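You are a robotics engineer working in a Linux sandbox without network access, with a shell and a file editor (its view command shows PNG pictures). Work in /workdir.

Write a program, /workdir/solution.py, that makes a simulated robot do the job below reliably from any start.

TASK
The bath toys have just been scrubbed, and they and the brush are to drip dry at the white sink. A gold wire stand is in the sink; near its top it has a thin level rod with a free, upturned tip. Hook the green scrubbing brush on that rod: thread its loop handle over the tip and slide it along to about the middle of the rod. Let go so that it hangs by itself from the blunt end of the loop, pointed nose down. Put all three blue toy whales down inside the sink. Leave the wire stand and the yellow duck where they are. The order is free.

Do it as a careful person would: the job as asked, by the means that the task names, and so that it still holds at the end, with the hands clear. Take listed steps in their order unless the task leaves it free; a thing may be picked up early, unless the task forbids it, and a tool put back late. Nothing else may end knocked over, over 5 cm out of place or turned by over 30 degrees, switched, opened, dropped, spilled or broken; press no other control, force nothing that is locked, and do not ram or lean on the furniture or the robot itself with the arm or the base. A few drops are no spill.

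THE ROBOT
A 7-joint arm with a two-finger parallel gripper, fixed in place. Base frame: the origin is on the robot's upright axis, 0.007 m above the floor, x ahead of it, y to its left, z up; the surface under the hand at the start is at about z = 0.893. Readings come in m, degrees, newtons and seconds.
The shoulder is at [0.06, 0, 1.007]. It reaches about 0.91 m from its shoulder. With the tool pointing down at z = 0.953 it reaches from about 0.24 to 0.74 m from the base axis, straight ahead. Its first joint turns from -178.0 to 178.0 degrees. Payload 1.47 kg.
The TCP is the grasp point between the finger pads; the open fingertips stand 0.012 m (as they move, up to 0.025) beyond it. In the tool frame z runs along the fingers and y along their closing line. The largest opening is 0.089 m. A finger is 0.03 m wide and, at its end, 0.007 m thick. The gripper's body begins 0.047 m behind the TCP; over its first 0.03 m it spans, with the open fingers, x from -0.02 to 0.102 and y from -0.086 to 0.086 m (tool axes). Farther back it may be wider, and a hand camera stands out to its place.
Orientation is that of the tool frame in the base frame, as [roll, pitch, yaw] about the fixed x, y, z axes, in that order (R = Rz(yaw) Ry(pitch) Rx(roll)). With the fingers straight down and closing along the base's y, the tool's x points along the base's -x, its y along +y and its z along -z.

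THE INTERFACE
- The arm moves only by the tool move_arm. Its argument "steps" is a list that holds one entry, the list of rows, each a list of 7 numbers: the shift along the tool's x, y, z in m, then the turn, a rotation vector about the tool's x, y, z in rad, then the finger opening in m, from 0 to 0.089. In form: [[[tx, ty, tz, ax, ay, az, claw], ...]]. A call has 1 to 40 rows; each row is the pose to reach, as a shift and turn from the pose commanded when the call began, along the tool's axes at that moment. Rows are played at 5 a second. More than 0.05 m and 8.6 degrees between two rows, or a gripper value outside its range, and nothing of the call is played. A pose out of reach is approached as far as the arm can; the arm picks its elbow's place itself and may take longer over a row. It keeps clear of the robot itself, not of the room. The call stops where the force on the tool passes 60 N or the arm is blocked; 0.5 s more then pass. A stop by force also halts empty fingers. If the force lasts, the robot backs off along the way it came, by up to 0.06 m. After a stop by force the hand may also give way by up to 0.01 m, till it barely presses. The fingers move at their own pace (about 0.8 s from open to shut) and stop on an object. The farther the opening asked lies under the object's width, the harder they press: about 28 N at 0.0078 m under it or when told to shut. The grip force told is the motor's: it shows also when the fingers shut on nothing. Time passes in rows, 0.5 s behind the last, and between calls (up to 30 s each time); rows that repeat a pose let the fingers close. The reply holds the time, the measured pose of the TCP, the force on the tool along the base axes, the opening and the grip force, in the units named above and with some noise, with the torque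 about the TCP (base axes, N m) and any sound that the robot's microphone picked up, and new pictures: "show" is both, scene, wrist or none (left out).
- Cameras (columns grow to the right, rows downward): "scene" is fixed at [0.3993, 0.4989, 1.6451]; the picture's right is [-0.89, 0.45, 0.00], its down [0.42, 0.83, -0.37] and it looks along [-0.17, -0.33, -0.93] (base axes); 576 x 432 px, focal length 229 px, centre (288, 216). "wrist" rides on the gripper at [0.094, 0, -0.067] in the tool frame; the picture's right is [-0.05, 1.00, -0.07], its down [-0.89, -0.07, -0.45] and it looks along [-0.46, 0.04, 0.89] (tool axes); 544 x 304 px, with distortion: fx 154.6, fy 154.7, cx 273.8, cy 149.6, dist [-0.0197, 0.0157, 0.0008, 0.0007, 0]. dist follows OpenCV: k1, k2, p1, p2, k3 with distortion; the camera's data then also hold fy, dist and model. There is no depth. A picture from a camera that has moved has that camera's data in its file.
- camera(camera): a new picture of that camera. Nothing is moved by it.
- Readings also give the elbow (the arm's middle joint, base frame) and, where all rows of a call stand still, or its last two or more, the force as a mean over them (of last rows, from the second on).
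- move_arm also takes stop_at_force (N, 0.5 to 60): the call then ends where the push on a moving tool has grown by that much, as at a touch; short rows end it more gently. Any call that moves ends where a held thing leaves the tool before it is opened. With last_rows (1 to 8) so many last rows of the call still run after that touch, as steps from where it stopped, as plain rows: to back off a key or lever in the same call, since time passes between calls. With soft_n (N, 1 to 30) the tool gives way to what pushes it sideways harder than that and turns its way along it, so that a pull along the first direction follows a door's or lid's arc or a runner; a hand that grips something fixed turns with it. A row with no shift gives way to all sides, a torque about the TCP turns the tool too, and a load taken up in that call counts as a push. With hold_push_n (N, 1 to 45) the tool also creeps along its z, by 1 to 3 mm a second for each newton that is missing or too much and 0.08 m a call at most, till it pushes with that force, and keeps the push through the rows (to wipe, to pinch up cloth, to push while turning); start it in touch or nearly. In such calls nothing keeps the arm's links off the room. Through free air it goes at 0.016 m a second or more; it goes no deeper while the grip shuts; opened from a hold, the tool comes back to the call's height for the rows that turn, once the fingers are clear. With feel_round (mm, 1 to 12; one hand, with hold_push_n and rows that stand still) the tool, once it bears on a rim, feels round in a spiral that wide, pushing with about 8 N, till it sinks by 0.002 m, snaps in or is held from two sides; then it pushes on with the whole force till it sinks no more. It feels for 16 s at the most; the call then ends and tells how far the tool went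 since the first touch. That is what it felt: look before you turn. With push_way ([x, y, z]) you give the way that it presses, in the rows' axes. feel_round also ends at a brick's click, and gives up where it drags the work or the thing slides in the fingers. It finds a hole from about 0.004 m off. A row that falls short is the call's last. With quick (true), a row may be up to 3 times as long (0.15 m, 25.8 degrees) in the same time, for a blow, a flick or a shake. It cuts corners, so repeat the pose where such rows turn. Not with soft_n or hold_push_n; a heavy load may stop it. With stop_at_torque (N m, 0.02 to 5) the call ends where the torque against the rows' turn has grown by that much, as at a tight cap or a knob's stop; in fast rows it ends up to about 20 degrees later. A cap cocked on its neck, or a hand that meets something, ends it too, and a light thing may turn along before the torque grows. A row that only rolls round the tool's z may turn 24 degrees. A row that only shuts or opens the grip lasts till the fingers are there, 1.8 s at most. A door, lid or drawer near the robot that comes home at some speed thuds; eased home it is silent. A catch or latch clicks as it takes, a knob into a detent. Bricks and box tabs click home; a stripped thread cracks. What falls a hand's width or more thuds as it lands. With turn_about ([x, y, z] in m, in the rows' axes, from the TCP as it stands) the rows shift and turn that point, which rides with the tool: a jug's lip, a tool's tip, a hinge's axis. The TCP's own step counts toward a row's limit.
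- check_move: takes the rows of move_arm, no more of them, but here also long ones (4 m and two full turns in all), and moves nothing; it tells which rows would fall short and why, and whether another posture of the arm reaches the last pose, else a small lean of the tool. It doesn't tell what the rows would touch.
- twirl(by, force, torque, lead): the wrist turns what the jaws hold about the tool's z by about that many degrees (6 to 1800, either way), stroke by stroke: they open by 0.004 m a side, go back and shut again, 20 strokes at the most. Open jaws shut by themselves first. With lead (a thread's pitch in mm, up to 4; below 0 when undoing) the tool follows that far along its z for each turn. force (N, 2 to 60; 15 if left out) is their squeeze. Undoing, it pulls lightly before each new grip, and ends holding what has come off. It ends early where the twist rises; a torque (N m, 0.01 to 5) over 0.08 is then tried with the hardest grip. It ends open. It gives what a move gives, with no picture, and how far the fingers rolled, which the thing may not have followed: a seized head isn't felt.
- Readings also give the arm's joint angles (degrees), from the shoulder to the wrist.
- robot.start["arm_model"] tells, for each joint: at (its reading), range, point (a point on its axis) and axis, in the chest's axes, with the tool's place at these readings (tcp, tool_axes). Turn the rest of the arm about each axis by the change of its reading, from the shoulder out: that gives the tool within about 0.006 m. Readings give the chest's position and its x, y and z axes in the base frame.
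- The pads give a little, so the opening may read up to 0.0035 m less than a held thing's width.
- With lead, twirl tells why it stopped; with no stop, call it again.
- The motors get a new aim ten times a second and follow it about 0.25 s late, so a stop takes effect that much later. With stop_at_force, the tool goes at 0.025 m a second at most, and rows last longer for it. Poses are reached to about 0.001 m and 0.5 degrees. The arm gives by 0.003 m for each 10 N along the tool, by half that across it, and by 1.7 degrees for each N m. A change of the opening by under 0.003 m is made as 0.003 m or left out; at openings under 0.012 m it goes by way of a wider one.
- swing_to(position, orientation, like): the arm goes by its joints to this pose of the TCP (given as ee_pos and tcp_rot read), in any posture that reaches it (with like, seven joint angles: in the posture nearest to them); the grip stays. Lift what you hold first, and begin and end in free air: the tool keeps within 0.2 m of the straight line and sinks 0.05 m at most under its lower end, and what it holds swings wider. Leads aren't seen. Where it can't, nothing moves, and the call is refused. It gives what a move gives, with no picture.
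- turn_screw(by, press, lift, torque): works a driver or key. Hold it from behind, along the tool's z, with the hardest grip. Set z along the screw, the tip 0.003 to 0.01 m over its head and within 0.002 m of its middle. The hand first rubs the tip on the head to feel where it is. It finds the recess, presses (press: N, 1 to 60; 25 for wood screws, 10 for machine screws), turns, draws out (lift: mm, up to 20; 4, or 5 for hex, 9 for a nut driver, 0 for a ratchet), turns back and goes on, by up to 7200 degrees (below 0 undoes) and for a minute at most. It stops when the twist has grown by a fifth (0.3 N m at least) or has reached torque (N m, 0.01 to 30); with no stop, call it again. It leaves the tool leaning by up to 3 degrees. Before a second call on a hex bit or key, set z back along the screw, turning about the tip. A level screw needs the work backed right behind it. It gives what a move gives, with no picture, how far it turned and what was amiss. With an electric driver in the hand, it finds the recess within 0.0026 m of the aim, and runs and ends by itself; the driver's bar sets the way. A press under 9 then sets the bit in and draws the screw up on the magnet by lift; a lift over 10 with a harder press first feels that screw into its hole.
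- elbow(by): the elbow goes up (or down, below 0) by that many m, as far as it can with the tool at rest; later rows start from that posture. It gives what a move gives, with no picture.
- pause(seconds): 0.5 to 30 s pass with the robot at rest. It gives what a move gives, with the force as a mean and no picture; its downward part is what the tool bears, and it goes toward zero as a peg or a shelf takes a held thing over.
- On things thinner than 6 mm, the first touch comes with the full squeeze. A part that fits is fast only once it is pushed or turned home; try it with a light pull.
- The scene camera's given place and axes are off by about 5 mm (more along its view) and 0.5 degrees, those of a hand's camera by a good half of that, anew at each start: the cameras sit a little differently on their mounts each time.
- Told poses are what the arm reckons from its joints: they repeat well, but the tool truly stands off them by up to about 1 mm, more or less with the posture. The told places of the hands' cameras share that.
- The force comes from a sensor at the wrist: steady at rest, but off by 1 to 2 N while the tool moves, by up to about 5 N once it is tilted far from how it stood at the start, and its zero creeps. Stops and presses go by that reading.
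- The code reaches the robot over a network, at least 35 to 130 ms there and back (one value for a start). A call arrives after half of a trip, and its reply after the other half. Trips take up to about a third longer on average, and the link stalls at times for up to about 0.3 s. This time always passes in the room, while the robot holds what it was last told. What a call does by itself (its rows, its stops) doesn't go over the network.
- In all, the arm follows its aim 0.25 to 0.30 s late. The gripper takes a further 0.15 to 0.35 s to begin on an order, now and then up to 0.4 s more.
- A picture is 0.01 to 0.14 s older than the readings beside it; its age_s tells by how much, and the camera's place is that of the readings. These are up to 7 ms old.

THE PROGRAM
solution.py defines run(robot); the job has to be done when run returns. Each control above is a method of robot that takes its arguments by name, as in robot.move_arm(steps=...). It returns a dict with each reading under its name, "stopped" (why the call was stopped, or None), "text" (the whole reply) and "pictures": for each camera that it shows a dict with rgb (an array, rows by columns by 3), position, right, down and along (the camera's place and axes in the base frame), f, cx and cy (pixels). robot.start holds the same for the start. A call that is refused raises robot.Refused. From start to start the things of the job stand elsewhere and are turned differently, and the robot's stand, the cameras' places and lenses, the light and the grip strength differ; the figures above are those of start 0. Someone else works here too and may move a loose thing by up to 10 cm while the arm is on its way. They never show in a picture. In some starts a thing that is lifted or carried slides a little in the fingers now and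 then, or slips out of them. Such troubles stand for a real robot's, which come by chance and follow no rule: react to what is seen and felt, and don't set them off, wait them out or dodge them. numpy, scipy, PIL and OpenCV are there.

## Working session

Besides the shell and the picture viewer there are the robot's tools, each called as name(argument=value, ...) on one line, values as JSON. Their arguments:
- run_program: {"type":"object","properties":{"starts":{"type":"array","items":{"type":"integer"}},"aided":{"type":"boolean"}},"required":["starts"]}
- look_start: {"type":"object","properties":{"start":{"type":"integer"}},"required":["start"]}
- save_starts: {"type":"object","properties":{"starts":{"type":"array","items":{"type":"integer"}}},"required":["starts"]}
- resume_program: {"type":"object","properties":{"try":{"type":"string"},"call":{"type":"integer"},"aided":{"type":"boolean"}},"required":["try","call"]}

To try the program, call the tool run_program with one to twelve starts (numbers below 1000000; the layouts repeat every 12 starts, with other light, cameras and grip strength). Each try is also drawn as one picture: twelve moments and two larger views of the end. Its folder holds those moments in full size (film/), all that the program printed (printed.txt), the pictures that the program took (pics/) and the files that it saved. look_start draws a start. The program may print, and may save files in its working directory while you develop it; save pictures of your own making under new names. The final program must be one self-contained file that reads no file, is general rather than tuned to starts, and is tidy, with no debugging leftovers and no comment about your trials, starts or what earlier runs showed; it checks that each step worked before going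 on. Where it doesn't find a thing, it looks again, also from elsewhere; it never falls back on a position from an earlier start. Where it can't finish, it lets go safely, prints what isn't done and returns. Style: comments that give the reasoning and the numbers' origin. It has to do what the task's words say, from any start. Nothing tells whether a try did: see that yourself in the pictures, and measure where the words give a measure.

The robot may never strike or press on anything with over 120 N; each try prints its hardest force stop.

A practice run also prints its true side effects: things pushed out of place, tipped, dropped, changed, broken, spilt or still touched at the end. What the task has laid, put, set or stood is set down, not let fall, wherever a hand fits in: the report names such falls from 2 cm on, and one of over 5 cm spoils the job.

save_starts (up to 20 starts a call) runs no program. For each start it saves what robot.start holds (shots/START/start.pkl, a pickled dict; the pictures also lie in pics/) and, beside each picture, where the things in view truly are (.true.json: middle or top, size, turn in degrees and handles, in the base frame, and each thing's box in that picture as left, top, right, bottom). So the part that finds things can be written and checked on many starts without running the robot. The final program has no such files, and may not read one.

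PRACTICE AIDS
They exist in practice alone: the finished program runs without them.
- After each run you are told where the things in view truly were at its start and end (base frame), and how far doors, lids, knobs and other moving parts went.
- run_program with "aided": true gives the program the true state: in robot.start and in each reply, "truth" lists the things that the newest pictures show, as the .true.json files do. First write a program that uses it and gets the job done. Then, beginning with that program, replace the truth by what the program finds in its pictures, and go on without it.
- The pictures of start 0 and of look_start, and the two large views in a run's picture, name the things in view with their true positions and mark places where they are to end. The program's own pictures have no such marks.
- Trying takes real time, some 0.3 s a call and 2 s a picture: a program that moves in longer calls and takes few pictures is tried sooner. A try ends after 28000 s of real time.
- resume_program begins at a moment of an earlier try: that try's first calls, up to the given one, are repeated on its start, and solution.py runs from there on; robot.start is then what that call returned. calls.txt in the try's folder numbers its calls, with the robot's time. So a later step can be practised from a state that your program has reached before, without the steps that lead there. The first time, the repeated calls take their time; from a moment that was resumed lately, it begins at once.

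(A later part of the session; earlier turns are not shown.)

```bash
cd /workdir && cat dev/build.sh && ls dev dev/parts runs && wc -l dev/parts/*
```

```text
cd /workdir; python3 - <<'P'
import glob
open('solution.py','w').write('\n\n\n'.join(open(f).read().strip('\n') for f in sorted(glob.glob('dev/parts/*.py')))+'\n')
P
dev:
base.py
build.sh
cam.py
data.py
kin.py
mont.py
parts
t_arm.py
t_carve.py
t_col.py
t_hull.py
t_plan.py
t_room.py
t_sink.py
t_stand.py
t_stand2.py
t_stand3.py
t_stereo.py
t_things.py

dev/parts:
00_head.py
05_sizes.py
10_geometry.py
12_shapes.py
20_pictures.py
30_room.py
40_things.py
42_stand.py
44_clutter.py
50_arm.py
60_planning.py

runs:
003_start6
004_start19
005_start0
005_start1
005_start10
005_start11
005_start2
005_start3
005_start4
005_start5
005_start6
005_start7
005_start8
005_start9
006_start6
007_start6
008_start0
   16 dev/parts/00_head.py
   35 dev/parts/05_sizes.py
   52 dev/parts/10_geometry.py
   72 dev/parts/12_shapes.py
  122 dev/parts/20_pictures.py
   85 dev/parts/30_room.py
  121 dev/parts/40_things.py
   38 dev/parts/42_stand.py
   87 dev/parts/44_clutter.py
   74 dev/parts/50_arm.py
  217 dev/parts/60_planning.py
  919 total
```

```bash
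cd /workdir && cat dev/parts/00_head.py dev/parts/05_sizes.py dev/parts/10_geometry.py dev/parts/12_shapes.py dev/parts/20_pictures.py
```

```text
"""Hang the scrubbing brush on the wire stand and set the three whales in the sink.

Lengths are in metres and angles in radians unless a name says otherwise.
"""
from typing import NamedTuple

import cv2
import numpy as np
from scipy import ndimage
from scipy.optimize import least_squares
from scipy.sparse.csgraph import dijkstra
from scipy.spatial import cKDTree
from scipy.spatial.transform import Rotation

UP = np.array([0.0, 0.0, 1.0])
DEG = np.pi / 180
# ---------------------------------------------------------------- shapes
# All sizes were measured by triangulation in wrist pictures. They give shapes only:
# where each thing stands is found anew.

# Room frame: the origin is over the middle of the sink unit, level with the counter;
# x points to the wall and y along the counter that the things lie on.
COUNTER_FRONT, COUNTER_END, WALL = -0.364, 0.295, 0.295
RIM, SINK_FLOOR = -0.04, -0.35
ROOM_EDGES = [
    [(COUNTER_FRONT, 0.31, 0), (COUNTER_FRONT, 0.65, 0)],
    [(COUNTER_FRONT, 0.65, 0), (COUNTER_FRONT, 1.10, 0)],
    [(-0.35, COUNTER_END, 0), (-0.10, COUNTER_END, 0)],
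    [(-0.10, COUNTER_END, 0), (0.25, COUNTER_END, 0)],
    [(-0.307, -0.24, RIM), (-0.307, 0.22, RIM)],  # the rim's front
    [(-0.27, -0.28, RIM), (0.15, -0.28, RIM)],  # the rim's far side
    [(-0.322, -0.60, 0), (-0.322, -0.31, 0)],  # the front of the counter beyond the sink
]
TALLEST = 0.26
SINK_X, SINK_SIDE = (-0.275, 0.155), 0.25
DRAIN = np.array([[-0.025, 0, SINK_FLOOR - 0.02, 0.058]])
FURNITURE = np.array([  # boxes: x, y and z from and to
    [(COUNTER_FRONT, 1), (COUNTER_END, 2), (-1, 0)],
    [(-0.322, 1), (-2, -0.29), (-1, 0.005)],  # the counter beyond the sink
    [(-0.322, 1), (-2, -0.34), (-1, TALLEST)],  # and whatever may stand on it
    [(-0.307, -0.277), (-0.3, 0.3), (-1, RIM)],  # the sink's four walls and its floor
    [(SINK_X[1], 1), (-0.3, 0.3), (-1, RIM)],
    [(-0.307, 1), (SINK_SIDE, 0.4), (-1, RIM)],
    [(-0.307, 1), (-0.4, -SINK_SIDE), (-1, RIM)],
    [(-0.307, 1), (-0.3, 0.3), (-1, SINK_FLOOR)],
    [(0.03, 1), (-0.04, 0.04), (0.17, 0.33)],  # the tap's spout
    [(0.15, 1), (-0.12, 0.12), (-1, 0.2)],  # and its handles
    [(WALL, 1), (-2, 2), (-1, 2)],
    [(0.17, 1), (-2, 2), (0.24, 2)],  # the window sill
    [(0.04, 1), (0.8, 2), (0.45, 2)],  # the wall shelf
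])
# ---------------------------------------------------------------- geometry

def turn(axis, angle):
    """Rotation matrix (or matrices) about a coordinate axis."""
    return Rotation.from_rotvec(np.multiply.outer(angle, np.eye(3)["xyz".index(axis)])).as_matrix()


def unit(v):
    return v / np.linalg.norm(v, axis=-1, keepdims=True)


def along_line(corners, step):
    """Points about `step` apart on the line through the corners (of any dimension)."""
    corners = np.asarray(corners, float)
    way = np.r_[0, np.cumsum(np.linalg.norm(np.diff(corners[:, :3], axis=0), axis=1))]
    at = np.linspace(0, way[-1], int(np.ceil(way[-1] / step)) + 1)
    return np.column_stack([np.interp(at, way, column) for column in corners.T])


class Pose:
    """A frame, or a batch of frames: origin p and axes R (columns) in the parent frame."""

    def __init__(self, p=(0, 0, 0), R=np.eye(3)):
        self.p, self.R = np.array(p, float), np.array(R, float)

    def __call__(self, points):
        if self.R.ndim == 2:
            return np.asarray(points, float) @ self.R.T + self.p
        return np.einsum("...ij,...j", self.R, points) + self.p

    def __matmul__(self, other):
        return Pose(self(other.p), self.R @ other.R)

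    def __getitem__(self, index):
        return Pose(self.p[index] if self.p.ndim > 1 else self.p, self.R[index] if self.R.ndim > 2 else self.R)

    @property
    def inv(self):
        back = Pose(R=np.swapaxes(self.R, -1, -2))
        return Pose(back(-self.p), back.R)

    def nudged(self, shift, rotvec=(0, 0, 0)):
        """This frame shifted and turned about its own origin, along the parent's axes."""
        return Pose(self.p + shift, Rotation.from_rotvec(rotvec).as_matrix() @ self.R)

    def near(self, other, distance, angle):
        return (np.linalg.norm(self.p - other.p) < distance
                and Rotation.from_matrix(self.R.T @ other.R).magnitude() < angle)


def heading(pose):
    return np.arctan2(pose.R[1, 0], pose.R[0, 0])
# ---------------------------------------------------------------- the things
# Solids are unions of balls: rows of (x, y, z, radius).

def chain(step, *corners):
    return along_line(corners, step)


def mirrored(balls):
    return np.vstack([balls, balls * [1, -1, 1, 1]])


def placed(pose, balls, scale=1.0):
    return np.column_stack([pose(balls[:, :3] * scale), balls[:, 3] * scale])


# Whale frame: the origin is the middle of the egg-shaped body, x points to the tail.
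WHALE_REST = 0.020  # height of that origin over what the whale stands on
WHALE = np.vstack([
    chain(0.0035, (-0.014, 0, 0, 0.0165), (-0.007, 0, 0, 0.021), (0, 0, 0, 0.0222),
          (0.007, 0, 0, 0.021), (0.014, 0, 0, 0.0165)),
    chain(0.004, (0.025, 0, 0.004, 0.009), (0.035, 0, 0.014, 0.006), (0.038, 0, 0.022, 0.005)),
    chain(0.004, (0.039, -0.009, 0.025, 0.0045), (0.039, 0.009, 0.025, 0.0045)),
    mirrored(np.array([[-0.003, 0.02, -0.006, 0.0055]])),
])

# Brush frame: the origin is under its middle, at the bristles' ends; x points to the nose.
# Only the green parts are modelled. The loop's hole spans x -0.056..0.044, z 0.037..0.068.
BRUSH_OUTLINE = [(-0.0755, 0.012), (-0.069, 0.018), (0.041, 0.0255), (0.053, 0.022), (0.066, 0.012),
                 (0.076, 0)]
BRUSH = np.vstack(
    [chain(0.007, *[(x, y * part, 0.0315, 0.0055) for x, y in BRUSH_OUTLINE])
     for part in np.linspace(-1, 1, 7)]
    + [mirrored(chain(0.006, *[(x, 0.0045, z, 0.008) for x, z in [
        (-0.064, 0.04), (-0.064, 0.064), (-0.054, 0.075), (0.034, 0.076), (0.048, 0.066), (0.055, 0.04)]]))])
BRISTLES = mirrored(chain(0.014, (-0.066, 0.01, 0.015, 0.016), (0.04, 0.017, 0.015, 0.016),
                          (0.066, 0, 0.015, 0.016)))
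BAR = np.array([0.003, 0, 0.076])  # the middle of the loop's bar

# Stand frame: the origin is the middle of the rod, x runs from its tip to its root.
ROD_HEIGHT, ROD_TIP = 0.185, np.array([-0.068, 0, 0.016])
HEXAGON = [(0.078 * np.sin(a), 0.078 * np.cos(a) - 0.02, -0.201) for a in np.arange(7) * 60 * DEG]
STAND_WIRES = [
    [(-0.058, 0, 0), (0.071, 0, 0)],
    [(0.073, 0, 0), (0.073, 0, 0.030)],
    [(0.073, 0, 0.030), (0.035, -0.088, 0.030)],
    [(0.035, -0.088, 0.030), (-0.035, -0.088, 0.030)],
    *[[(x, -0.088, -0.201), (x, -0.088, 0.076)] for x in (-0.035, 0.035)],
    *[[(x, -0.088, 0.076), (0, -0.088, 0.113)] for x in (-0.035, 0.035)],
    *zip(HEXAGON, HEXAGON[1:]),
]
# As an obstacle, the basket under the hexagon is a stack of hexagons.
STAND = np.vstack([chain(0.007, (*a, 0.003), (*b, 0.003)) for a, b in STAND_WIRES + [(ROD_TIP, (-0.058, 0, 0))]]
                  + [chain(0.013, *[(x, y, z, 0.003) for x, y, _ in HEXAGON]) for z in np.arange(-0.53, -0.21, 0.02)])
BASKET = chain(0.03, (0, -0.02, -0.24, 0.08), (0, -0.02, -0.535, 0.08))

# The arm's links. A row says: start at this joint (0 to 6), go along this joint's axis so far,
# then along that joint's axis so far, and put a ball of this radius there.
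LINKS = np.array(
    [(2, 2, ahead, 3, aside, 0.052) for ahead, aside in ((-0.11, 0), (-0.06, 0.02))]
    + [(3, 3, aside, 3, 0, 0.05) for aside in (0.03, -0.015, -0.06)]
    + [(4, 4, ahead, 3, aside, 0.045) for ahead, aside in (
        (-0.3, -0.06), (-0.26, -0.05), (-0.22, -0.04), (-0.22, 0), (-0.185, 0), (-0.15, 0), (-0.115, 0))]
    + [(4, 4, ahead, 5, aside, 0.042) for ahead, aside in (
        (-0.11, -0.04), (-0.075, -0.055), (-0.038, -0.055), (0, -0.055), (0, -0.01), (0, 0.035))]
    + [(6, 6, ahead, 5, aside, 0.044) for ahead, aside in ((-0.09, 0.025), (-0.055, 0.01), (-0.02, 0))])
STRAIGHT_ELBOW = 31 * DEG  # the arm is at full stretch where the fourth joint reads 23 degrees
# The robot's own column and its camera mast, in the base frame.
PEDESTAL = np.vstack([chain(0.04, (0.06, 0, 0.7, 0.065), (0.06, 0, 1.0, 0.075)),
                      chain(0.02, (-0.105, 0.174, 0.7, 0.025), (-0.105, 0.174, 1.5, 0.025)),
                      (-0.067, 0.156, 1.536, 0.08)])
LOOP_END = -0.0525  # x of the rod's axis when the blunt end rests on it
HOPELESS = 30
# ---------------------------------------------------------------- pictures

def fingertip(opening):
    """How far the fingertips stand beyond the TCP: 12 mm when open, 25 mm when shut."""
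    return np.interp(opening, [0.03, 0.05, 0.07, 0.089], [0.025, 0.023, 0.019, 0.012])


class View:
    """A wrist picture freed of lens distortion, with the hand's own parts masked out."""

    def __init__(self, picture, tool, opening, mount, white):
        f = picture["f"]
        self.K = np.array([[f, 0, picture["cx"]], [0, picture.get("fy", f), picture["cy"]], [0, 0, 1]])
        self.size = picture["rgb"].shape[1::-1]
        maps = cv2.initUndistortRectifyMap(self.K, np.array(picture.get("dist", np.zeros(5)), float),
                                           None, self.K, self.size, cv2.CV_32FC1)
        rgb = np.ascontiguousarray(picture["rgb"], np.uint8)
        self.rgb = cv2.remap(rgb, *maps, cv2.INTER_CUBIC, borderMode=cv2.BORDER_REPLICATE)
        self.told = Pose(picture["position"],
                         np.column_stack([picture[k] for k in ("right", "down", "along")]))
        self.tool = tool
        self.calibrate(mount, white)
        self.valid = cv2.remap(np.ones(rgb.shape[:2], np.uint8), *maps, cv2.INTER_NEAREST)
        self.valid[[0, -1]] = self.valid[:, [0, -1]] = 0
        self._mask_hand(opening)

    def calibrate(self, mount, white):
        """Take on the camera's offset from its told place and the colour that white has in it."""
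        self.pose, self.white = self.told @ mount, white
        self._masks, self._outlines = {}, {}

    def _mask_hand(self, opening):
        # Each part is the hull of rectangles (half depth, y from, y to, z), 2 mm oversize.
        y, z = opening / 2 - 0.002, fingertip(opening) + 0.002
        pad = [(0.017, y, y + 0.012, z), (0.017, y, y + 0.018, z - 0.055)]
        link = [(0.017, y, y + 0.02, z - 0.04), (0.019, y / 2, y + 0.046, -0.045)]
        body = [(0.04, 0, 0.045, -0.046), (0.04, 0, 0.07, -0.055)]
        for part in (pad, link, body):
            for side in (-1, 1):
                corners = [(sign * x, side * edge, depth) for x, near, far, depth in part
                           for sign in (-1, 1) for edge in (near, far)]
                outline = cv2.convexHull(self.project(self.tool(corners)).astype(np.int32))
                cv2.fillConvexPoly(self.valid, outline, 0)

    def project(self, points):
        """Pixel (column, row) of base-frame points; what is behind the camera lands far outside."""
        c = self.pose.inv(points)
        return c[..., :2] / np.maximum(c[..., 2:], 1e-3) * self.K[[0, 1], [0, 1]] + self.K[:2, 2]

    def rays(self, pixels):
        """Unit directions, in the base frame, through these pixels."""
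        flat = (np.asarray(pixels, float) - self.K[:2, 2]) / self.K[[0, 1], [0, 1]]
        return unit(np.concatenate([flat, np.ones_like(flat[..., :1])], axis=-1)) @ self.pose.R.T

    def sample(self, image, pixels):
        """The image at a 2-D array of pixels, and whether the room is seen there."""
        pixels = np.clip(pixels, -9, 9999).astype(np.float32)
        return (cv2.remap(image, pixels, None, cv2.INTER_LINEAR),
                cv2.remap(self.valid, pixels, None, cv2.INTER_NEAREST) > 0)

    def mask(self, colour):
        """Where the picture is "blue" or "green", by ratios of the channels, which shade leaves alone."""
        if colour not in self._masks:
            rgb = cv2.GaussianBlur(self.rgb.astype(np.float32), (0, 0), 0.6)
            cast = np.clip((255 - rgb.min(axis=2, keepdims=True)) / 30, 0, 1)  # glare has no cast
            red, green, blue = np.log(rgb / self.white ** cast + 10).transpose(2, 0, 1)
            # The limits lie half way from wood and sink (0) to the palest whale and to the brush.
            if colour == "blue":
                coloured = (blue - red > 0.11) & (blue - green > -0.15)
            else:
                coloured = green - np.maximum(red, blue) > 0.17
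            self._masks[colour] = np.uint8(255) * coloured
        return self._masks[colour]

    def outline(self, colour):
        """The colour's edges, but for where hand or frame cut it: rows (origin, ray, outward way)."""
        if colour not in self._outlines:
            inside, seen = self.mask(colour) > 0, self.valid > 0
            down = np.argwhere((inside[1:] != inside[:-1]) & seen[1:] & seen[:-1]) + [0.5, 0]
            right = np.argwhere((inside[:, 1:] != inside[:, :-1]) & seen[:, 1:] & seen[:, :-1]) + [0, 0.5]
            edges = np.vstack([down, right])
            rise = np.gradient(cv2.GaussianBlur(inside.astype(np.float32), (0, 0), 1.2))
            inward = np.column_stack([ndimage.map_coordinates(r, edges.T, order=1) for r in rise]) + 1e-6
            rays = self.rays(edges[:, ::-1])
            outward = unit(rays - self.rays((edges + inward)[:, ::-1]))
            self._outlines[colour] = np.stack([np.broadcast_to(self.pose.p, rays.shape), rays, outward], axis=1)
        return self._outlines[colour]


def calibrate_mount(views):
    """The camera's offset from its told place, from features that two pictures share.

    The two rays to one feature have to meet; the offset that makes them do so is kept
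    near zero by the told tolerance (3 mm, 0.3 degrees).
    """
    sift, matcher = cv2.SIFT_create(contrastThreshold=0.02), cv2.BFMatcher()
    found = [sift.detectAndCompute(cv2.cvtColor(v.rgb, cv2.COLOR_RGB2GRAY),
                                   cv2.erode(v.valid, np.ones((9, 9)))) for v in views]
    pairs = []
    for i, (points_a, words_a) in enumerate(found):
        for j, (points_b, words_b) in enumerate(found[:i]):
            a, b = views[i], views[j]
            if min(len(points_a), len(points_b)) < 2 or not 0.05 < np.linalg.norm(a.pose.p - b.pose.p) < 0.4:
                continue
            good = [m for m, n in matcher.knnMatch(words_a, words_b, k=2) if m.distance < 0.7 * n.distance]
            if good:
                pairs.append((a.told, a.rays([points_a[m.queryIdx].pt for m in good]) @ a.pose.R,
                              b.told, b.rays([points_b[m.trainIdx].pt for m in good]) @ b.pose.R))

    def mount(x):
        return Pose().nudged(0.003 * x[:3], 0.3 * DEG * x[3:])

    def misses(x):
        out = [x]
        for a, rays_a, b, rays_b in pairs:
            a, b = a @ mount(x), b @ mount(x)
            rays_a, rays_b, base = rays_a @ a.R.T, rays_b @ b.R.T, unit(b.p - a.p)
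            miss = np.sum(unit(np.cross(base, rays_a)) * rays_b, axis=1) / 0.003  # half a pixel
            out.append(0.5 * miss / np.sqrt(1 + miss ** 2 / 9))  # a wrong match counts little
        return np.concatenate(out)

    return mount(least_squares(misses, np.zeros(6), max_nfev=30).x)
```

```bash
cd /workdir && cat dev/parts/30_room.py dev/parts/40_things.py dev/parts/42_stand.py dev/parts/44_clutter.py
```

```text
# ---------------------------------------------------------------- the room

def find_room(views, height):
    """The room frame, from the straight edges of the counters and of the sink's rim."""
    cell = 0.01
    ticks = np.arange(-1.5, 1.5, cell)
    grid = np.stack(np.meshgrid(ticks, ticks, [height], indexing="ij"), axis=-1)[:, :, 0]
    samples = [v.sample(cv2.GaussianBlur(v.rgb, (0, 0), 1), v.project(grid)) for v in views]
    count = sum(seen.astype(np.float32) for _, seen in samples)
    plan = sum(np.log(rgb + np.float32(20)) * seen[..., None] for rgb, seen in samples)
    plan /= np.where(count > 0, count, np.nan)[..., None]

    # Try every heading and place on this plan view. An edge scores by its mean colour step,
    # in which grain and tiles cancel out.
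    best, middle = (-1, None), len(ticks) // 2
    for yaw in np.arange(-70, 70.1, 1.0):
        spin = cv2.getRotationMatrix2D((middle, middle), -yaw, 1)
        turned = cv2.warpAffine(plan, spin, plan.shape[:2], borderValue=(np.nan,) * 3)
        steps = [np.nan_to_num(np.gradient(turned, axis=k)) for k in (0, 1)]
        score = 0
        for a, b in np.array(ROOM_EDGES)[:, :, :2] / cell:
            span = np.maximum(np.abs(b - a), 2).astype(int)
            step = np.linalg.norm(cv2.blur(steps[np.argmin(span)], tuple(span[::-1])), axis=2)
            score = score + np.roll(np.sqrt(step), -np.round((a + b) / 2).astype(int), (0, 1))
        score = score * np.outer((ticks > 0.45) & (ticks < 1.0), np.abs(ticks) < 0.9)  # within reach
        i, j = np.unravel_index(np.argmax(score), score.shape)
        if score[i, j] > best[0]:
            best = score[i, j], Pose(R=turn("z", yaw * DEG)) @ Pose((ticks[i], ticks[j], height))
    return best[1]


def fit_lines(views, images, pose, lines, response, reaches):
    """Shift an upright frame and turn it about z until its lines lie on the pictures' lines.

    `response` rates colour profiles taken across a line; each round searches that many pixels
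    of `reaches` to either side. Returns the frame and the share of the lines found in place.
    """
    dots = [along_line(line, 0.012)[1:-1] for line in lines]
    ahead = np.concatenate([d + 0.001 * unit(np.subtract(b, a)) for d, (a, b) in zip(dots, lines)])
    dots = np.concatenate(dots)
    share = 0.0
    for reach in reaches:
        offsets = np.arange(-reach - 5, reach + 5.1, 0.5)
        found = []
        for view, image in zip(views, images):
            pixels = view.project(pose(dots))
            across = unit(view.project(pose(ahead)) - pixels + 1e-9)[:, ::-1] * [1, -1]
            profile, seen = view.sample(image, pixels[:, None] + offsets[:, None] * across[:, None])
            rating = response(profile.astype(np.float32))
            rating = rating * (np.abs(offsets) <= reach) * (1 - 0.4 * (offsets / reach) ** 2)
            keep = seen.all(axis=1) & (rating.max(axis=1) > 0)
            hits = pixels + offsets[rating.argmax(axis=1), None] * across
            found.append((view, dots[keep], hits[keep], across[keep]))

        def misses(x):
            moved = pose.nudged(0.01 * x[:3], 0.05 * x[3] * UP)
            return np.concatenate([np.sum((view.project(moved(d)) - hits) * across, axis=1)
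                                   for view, d, hits, across in found] + [0.5 * x])

        fit = least_squares(misses, np.zeros(4), loss="cauchy", f_scale=max(0.7, reach / 4))
        pose = pose.nudged(0.01 * fit.x[:3], 0.05 * fit.x[3] * UP)
        share = np.sum(np.abs(fit.fun[:-4]) < 1) / max(len(fit.fun) - 4, 30)
    return pose, share


def edge_response(profile):
    return np.linalg.norm(ndimage.gaussian_filter1d(np.log(profile + 20), 1.5, axis=1, order=1), axis=2)


def refine_room(views, room):
    return fit_lines(views, [v.rgb for v in views], room, ROOM_EDGES, edge_response, (8, 5, 3, 3))


def level_grid(xs, ys, z, cell):
    """Points of a level rectangle, as a 2-D array of points."""
    return np.stack(np.meshgrid(np.arange(*xs, cell), np.arange(*ys, cell), [z], indexing="ij"), axis=-1)[:, :, 0]


def find_white(views, room):
    """The camera's colour cast, read off the white sink."""
    floor = room(level_grid((-0.2, 0.1), (-0.2, 0.2), SINK_FLOOR, 0.02))
    samples = [v.sample(v.rgb, v.project(floor)) for v in views if abs(room.inv(v.pose.p)[1]) < 0.4]
    colours = np.concatenate([rgb[seen] for rgb, seen in samples] + [[[128] * 3]]) + 1.0
    colours = colours[colours.max(axis=1) < 250]
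    return np.median(colours / colours.mean(axis=1, keepdims=True), axis=0).astype(np.float32)
# ---------------------------------------------------------------- finding whales and brush

class Kind(NamedTuple):
    name: str
    colour: str
    balls: np.ndarray  # the parts that have this colour
    bulk: np.ndarray  # all of it, coarsely
    reach: float  # from the origin to the farthest part
    rest: float  # height of the origin over what it stands on
    waist: float  # height at which it is broadest
    shadow: float  # width of the shade round its foot
    size_spread: float
    grip_widths: tuple  # what the fingers may read on it
    opening: float  # leaves 13 mm or more on either side


class Thing:
    """A thing as it was seen: pose, size factor, and how well its outline matched (0 to 1)."""

    def __init__(self, kind, pose, scale=1.0, match=0.0):
        self.kind, self.pose, self.scale, self.match = kind, pose, scale, match

    @property
    def balls(self):
        return placed(self.pose, self.kind.balls, self.scale)


WHALES = Kind("whale", "blue", WHALE, WHALE[::2], reach=0.052, rest=WHALE_REST, waist=0.022, shadow=0.014,
              size_spread=0.08, grip_widths=(0.028, 0.068), opening=0.076)
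BRUSHES = Kind("brush", "green", BRUSH, np.vstack([BRISTLES, BRUSH[::9]]), reach=0.1, rest=0.0, waist=0.04,
               shadow=0.028, size_spread=0.005, grip_widths=(0.018, 0.032), opening=0.06)
LYING = np.array([0.05, 0.05, 0.002, 0.01, 0.01, 2.0])  # leeway of shift and turn on a level top


def nearest_balls(origins, rays, balls):
    """For each ray: by how much it misses the solid (below 0: a hit), and the ball it is nearest."""
    middle = balls[:, :3].mean(axis=0)
    centres, origins = (balls[:, :3] - middle).astype(np.float32), origins - middle
    feet = (origins - np.sum(origins * rays, axis=1, keepdims=True) * rays).astype(np.float32)
    square = (np.sum(centres ** 2, axis=1) + np.sum(feet ** 2, axis=1)[:, None]
              - 2 * feet @ centres.T - (rays.astype(np.float32) @ centres.T) ** 2)
    gaps = np.sqrt(np.abs(square)) - balls[:, 3].astype(np.float32)
    return gaps.min(axis=1), gaps.argmin(axis=1)


def fit_outline(views, thing, leeway):
    """Move and size the thing until the rays along its colour's edge graze it.

    `leeway` says how far it is expected to shift along and turn about its own axes.
    """
    edges = np.concatenate([v.outline(thing.kind.colour) for v in views])
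    aside = np.linalg.norm(np.cross(thing.pose.p - edges[:, 0], edges[:, 1]), axis=1)
    edges = edges[aside < thing.kind.reach + 0.02]
    origins, rays, outward = edges[::len(edges) // 600 + 1].transpose(1, 0, 2)
    prior = np.diag(1 / np.r_[leeway, thing.kind.size_spread] ** 2)
    x = np.r_[np.zeros(6), np.log(thing.scale)]
    fitted = Thing(thing.kind, thing.pose, thing.scale)
    for blur in np.geomspace(0.012, 0.001, 12):  # edges farther off than this count little
        balls = fitted.balls
        gap, index = nearest_balls(origins, rays, balls)
        centre, radius = balls[index, :3], balls[index, 3]
        depth = np.sum((centre - origins) * rays, axis=1)
        out, lever = unit(origins + depth[:, None] * rays - centre), centre - fitted.pose.p
        slope = np.column_stack([out @ thing.pose.R, np.cross(lever, out) @ thing.pose.R,
                                 np.sum(out * lever, axis=1) + radius])
        noise = 0.001 + np.abs(depth) / views[0].K[0, 0]  # the model's error and one pixel
        weight = 0.1 / noise ** 2 / (1 + (gap / (blur + noise)) ** 2) ** 2  # ten neighbours err alike
        weight *= np.sum(out * outward, axis=1) > 0.2  # a neighbour's edge faces the other way
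        x += np.linalg.solve(slope.T * weight @ slope + prior, slope.T @ (weight * gap) - prior @ x)
        fitted = Thing(thing.kind, thing.pose @ Pose().nudged(x[:3], x[3:6]), np.exp(x[6]))
    fitted.match = overlap(views, fitted)
    return fitted


def overlap(views, thing):
    """Intersection over union of the thing's outline and the colour around it."""
    balls, shares, weights = thing.balls, [], []
    box = np.stack(np.meshgrid(*[(-1, 1)] * 3), axis=-1).reshape(-1, 1, 3)
    around = (balls[::3, :3] + box * (0.6 * balls[::3, 3:] + 0.008)).reshape(-1, 3)
    for view in views:
        pixels = view.project(around)
        low, high = np.maximum(pixels.min(axis=0), 0), np.minimum(pixels.max(axis=0), view.size)
        if np.any(high - low < 8) or view.pose.inv(thing.pose.p)[2] < 0.02:
            continue
        grid = np.stack(np.meshgrid(*np.linspace(low, high, 28).T), axis=-1)
        colour, seen = view.sample(view.mask(thing.kind.colour), grid)
        gap, _ = nearest_balls(view.pose.p[None], view.rays(grid[seen]), balls)
        inside, colour = gap < 0.0005, (colour[seen] > 127) & (gap < 0.012)
        if inside.sum() > 40:
            shares.append(np.sum(inside & colour) / np.sum(inside | colour))
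            weights.append(np.sqrt(inside.sum() * np.prod(high - low)))
    return np.average(shares, weights=weights) if shares else 0.0


def colour_votes(views, colour, points):
    """The share of the views that see this colour at each point of a 2-D array."""
    samples = [v.sample(v.mask(colour), v.project(points)) for v in views]
    return sum(mask / 255 * seen for mask, seen in samples) / (sum(seen for _, seen in samples) + 0.2)


def find_things(views, kind, grid, most):
    """Things of this kind that stand on the level surface of `grid`, the best match first."""
    votes = colour_votes(views, kind.colour, grid + kind.waist * UP)
    cell = np.linalg.norm(grid[0, 1] - grid[0, 0])
    # A patch of the thing's size stands out from its surroundings; a wide one does not.
    patch = ndimage.gaussian_filter(votes, 0.3 * kind.reach / cell)
    patch -= 0.8 * ndimage.gaussian_filter(votes, kind.reach / cell)
    peaks = (patch == ndimage.maximum_filter(patch, int(kind.reach / cell))) & (patch > 0.12)
    found = []
    for place in grid[peaks][np.argsort(-patch[peaks])][:most + 4]:
        best = Thing(kind, Pose(place + kind.rest * UP))
        for turns in (8, 4):  # first from the rough place, then from the fitted one
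            guesses = [Thing(kind, Pose((*best.pose.p[:2], place[2] + kind.rest), turn("z", angle)))
                       for angle in heading(best.pose) + np.arange(turns) * 2 * np.pi / turns]
            best = max((fit_outline(views, guess, LYING) for guess in guesses), key=lambda t: t.match)
        found.append(best)
    distinct = []
    for thing in sorted(found, key=lambda t: -t.match):
        if all(np.linalg.norm(thing.pose.p - other.pose.p) > 0.03 for other in distinct):
            distinct.append(thing)
    return distinct
# ---------------------------------------------------------------- finding the wire stand

def wire_image(view):
    """How much each pixel looks like thin gold wire: less blue than what is on both sides of it."""
    red, _, blue = np.log(cv2.GaussianBlur(view.rgb.astype(np.float32), (0, 0), 0.6) + 20).transpose(2, 0, 1)
    gold = cv2.morphologyEx(red - 1.3 * blue, cv2.MORPH_TOPHAT, cv2.getStructuringElement(cv2.MORPH_ELLIPSE, (11, 11)))
    return np.maximum(gold - 0.05, 0)


def wire_response(profile):
    return ndimage.gaussian_filter1d(profile, 2.0, axis=1) - 0.03


def find_stand(views, room):
    """The stand's frame: every place in the sink and every turn is tried against the wires seen."""
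    cell, margin = 0.005, 24
    images = [np.minimum(cv2.dilate(wire_image(v), np.ones((3, 3))), 0.25) for v in views]
    dots = np.concatenate([along_line(wire, 0.015) for wire in STAND_WIRES]) + ROD_HEIGHT * UP
    grid = level_grid((-0.25 - margin * cell, 0.12 + margin * cell),
                      (-0.23 - margin * cell, 0.23 + margin * cell), 0, cell)
    layers = {}
    for z in np.unique(dots[:, 2]):
        points = room(grid + z * UP)
        samples = [v.sample(image, v.project(points)) for v, image in zip(views, images)]
        layers[z] = sum(wire * seen for wire, seen in samples) / (sum(seen for _, seen in samples) + 1)
    rows, columns = np.subtract(grid.shape[:2], 2 * margin)
    best = (-1, None)
    for R in turn("z", np.arange(0, 360, 4) * DEG):
        cells = np.round(dots @ R.T / cell).astype(int) + margin
        score = sum(layers[z][i:i + rows, j:j + columns] for z, (i, j, _) in zip(dots[:, 2], cells))
        i, j = np.unravel_index(np.argmax(score), score.shape)
        if score[i, j] > best[0]:
            best = score[i, j], room @ Pose(grid[i + margin, j + margin] + ROD_HEIGHT * UP, R)
    return best[1]


def refine_stand(views, stand):
    return fit_lines(views, [wire_image(v) for v in views], stand, STAND_WIRES, wire_response, (8, 5, 3, 3))
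# ---------------------------------------------------------------- whatever else stands about

def strangeness(rgb, seen):
    """0 where a plan picture has the colour of the plain surface about that place, 1 where not."""
    colour = np.log(rgb.astype(np.float32) + 20)
    tint = colour - colour.mean(axis=2, keepdims=True)
    off = np.abs(tint - np.median(tint[seen], axis=0)).max(axis=2)
    plain = seen & (off <= max(0.035, np.median(off[seen])))
    ground = np.median(colour[plain], axis=0)
    for width in (0, 41, 25, 19, 19):  # the ground colour follows light and glare ever more closely
        if width:
            weighted = np.dstack([colour * plain[..., None], plain]).astype(np.float32)
            weighted = cv2.blur(cv2.blur(weighted, (width, width)), (width, width))
            ground = (weighted[..., :3] + 0.01 * ground) / (weighted[..., 3:] + 0.01)
        spread, axes = np.linalg.eigh(np.cov((colour - ground)[plain].T))
        spread = np.sqrt(np.abs(spread) + np.array([0.007, 0.009, 0.04]) ** 2)
        distance = np.linalg.norm((colour - ground) @ (axes / spread).astype(np.float32), axis=2)
        smooth = cv2.blur(np.minimum(distance, 8), (3, 3))
        plain = seen & (smooth <= max(3, np.percentile(smooth[seen], 30)))
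    return cv2.morphologyEx(np.clip((distance - 3) / 2, 0, 1), cv2.MORPH_CLOSE, np.ones((3, 3)))


def carve_heights(views, room, plane, floor, known):
    """Heights over the floor, for the cells of a level grid: a visual hull.

    A point is filled where three in four of the views that see it see something strange there.
    The pictures are read through `plane`; what the `known` balls hide counts as not seen.
    """
    cell, plans = plane[0, 1, 1] - plane[0, 0, 1], []
    for view in views:
        eye = room.inv(view.pose.p)
        rgb, seen = view.sample(cv2.GaussianBlur(view.rgb, (0, 0), 0.7), view.project(room(plane)))
        seen &= np.linalg.norm(plane - eye, axis=2) < 2.5 * (eye[2] - plane[0, 0, 2])
        seen[seen] = nearest_balls(eye[None], unit(plane[seen] - eye), known)[0] > 0
        if seen.sum() > 2000:
            plans.append((eye, np.dstack([strangeness(rgb, seen) * seen, seen]).astype(np.float32)))
    levels, votes = np.arange(0.005, TALLEST, 0.005), []
    for level in levels:
        total = np.zeros(plane.shape[:2] + (2,))
        for eye, plan in plans:
            zoom = (eye[2] - plane[0, 0, 2]) / (eye[2] - floor - level)
            shift = (1 - zoom) * (eye - plane[0, 0])[1::-1] / cell
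            total += cv2.warpAffine(plan, np.column_stack([zoom * np.eye(2), shift]), plan.shape[1::-1],
                                    flags=cv2.INTER_LINEAR | cv2.WARP_INVERSE_MAP)
        votes.append((total[..., 0] - 0.75 * total[..., 1] + 0.02) / (total[..., 1] + 1))
    filled = np.cumsum(votes, axis=0)  # things stand on the floor: a column fills from below
    heights = np.where(filled.max(axis=0) > 0.1, levels[filled.argmax(axis=0)], 0)
    return ndimage.grey_opening(heights, 3)


def footprint(grid, balls, margin):
    """The cells of a level grid that lie under the balls or within the margin beside them."""
    cells = grid.reshape(-1, 3)
    return (nearest_balls(cells, UP[None], balls)[0] < margin).reshape(grid.shape[:2])


def counter_clutter(views, room, things):
    """Rows (x, y, top) in the room frame of what stands on the counter besides these things."""
    grid = level_grid((COUNTER_FRONT + 0.008, WALL - 0.015), (COUNTER_END + 0.008, 1.5), 0, 0.004)
    known = np.vstack([placed(room.inv, t.balls[::2]) for t in things] + [DRAIN])
    heights = carve_heights(views, room, grid, 0, known + [0, 0, 0, 0.004])
    for thing in things:
        heights[footprint(grid, placed(room.inv, thing.balls), thing.kind.shadow)] = 0
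    heights *= ndimage.binary_opening(heights > 0, np.ones((5, 5)))

    # A hull rises like a tent over a broad thing. A coloured patch that all views agree on at
    # the height of a sponge or a tub, and that is broader than any bottle, is such a thing's top.
    for colour, top in (("green", 0.032), ("blue", 0.05)):
        patches, _ = ndimage.label(ndimage.binary_closing(
            (colour_votes(views, colour, room(grid + top * UP)) > 0.6)
            & ~footprint(grid, known, 0.006), iterations=2))
        broad = (np.bincount(patches.ravel())[patches] * 0.004 ** 2 > 0.0045) & (patches > 0)
        if broad.any():
            away = ndimage.distance_transform_edt(~broad) * 0.004
            heights = np.where(away < 0.03, np.minimum(heights, top), heights)
            heights[away < 0.005] = top
    return np.dstack([grid[..., :2], heights])[heights > 0]


def sink_clutter(views, room, stand):
    """Rows (x, y, top) in the room frame of what stands in the sink besides the stand."""
    grid = level_grid(SINK_X, (-SINK_SIDE, SINK_SIDE), RIM, 0.003)
    wires = np.vstack([STAND[STAND[:, 2] > -0.21], BASKET]) + [0, 0, 0, 0.007]
    known = np.vstack([placed(room.inv @ stand, wires), DRAIN])
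    heights = carve_heights(views, room, grid, SINK_FLOOR, known)
    heights *= ndimage.binary_opening((heights > 0) & ~footprint(grid, known, 0.012), np.ones((6, 6)))
    return np.dstack([grid[..., :2], heights + SINK_FLOOR])[heights > 0]
```

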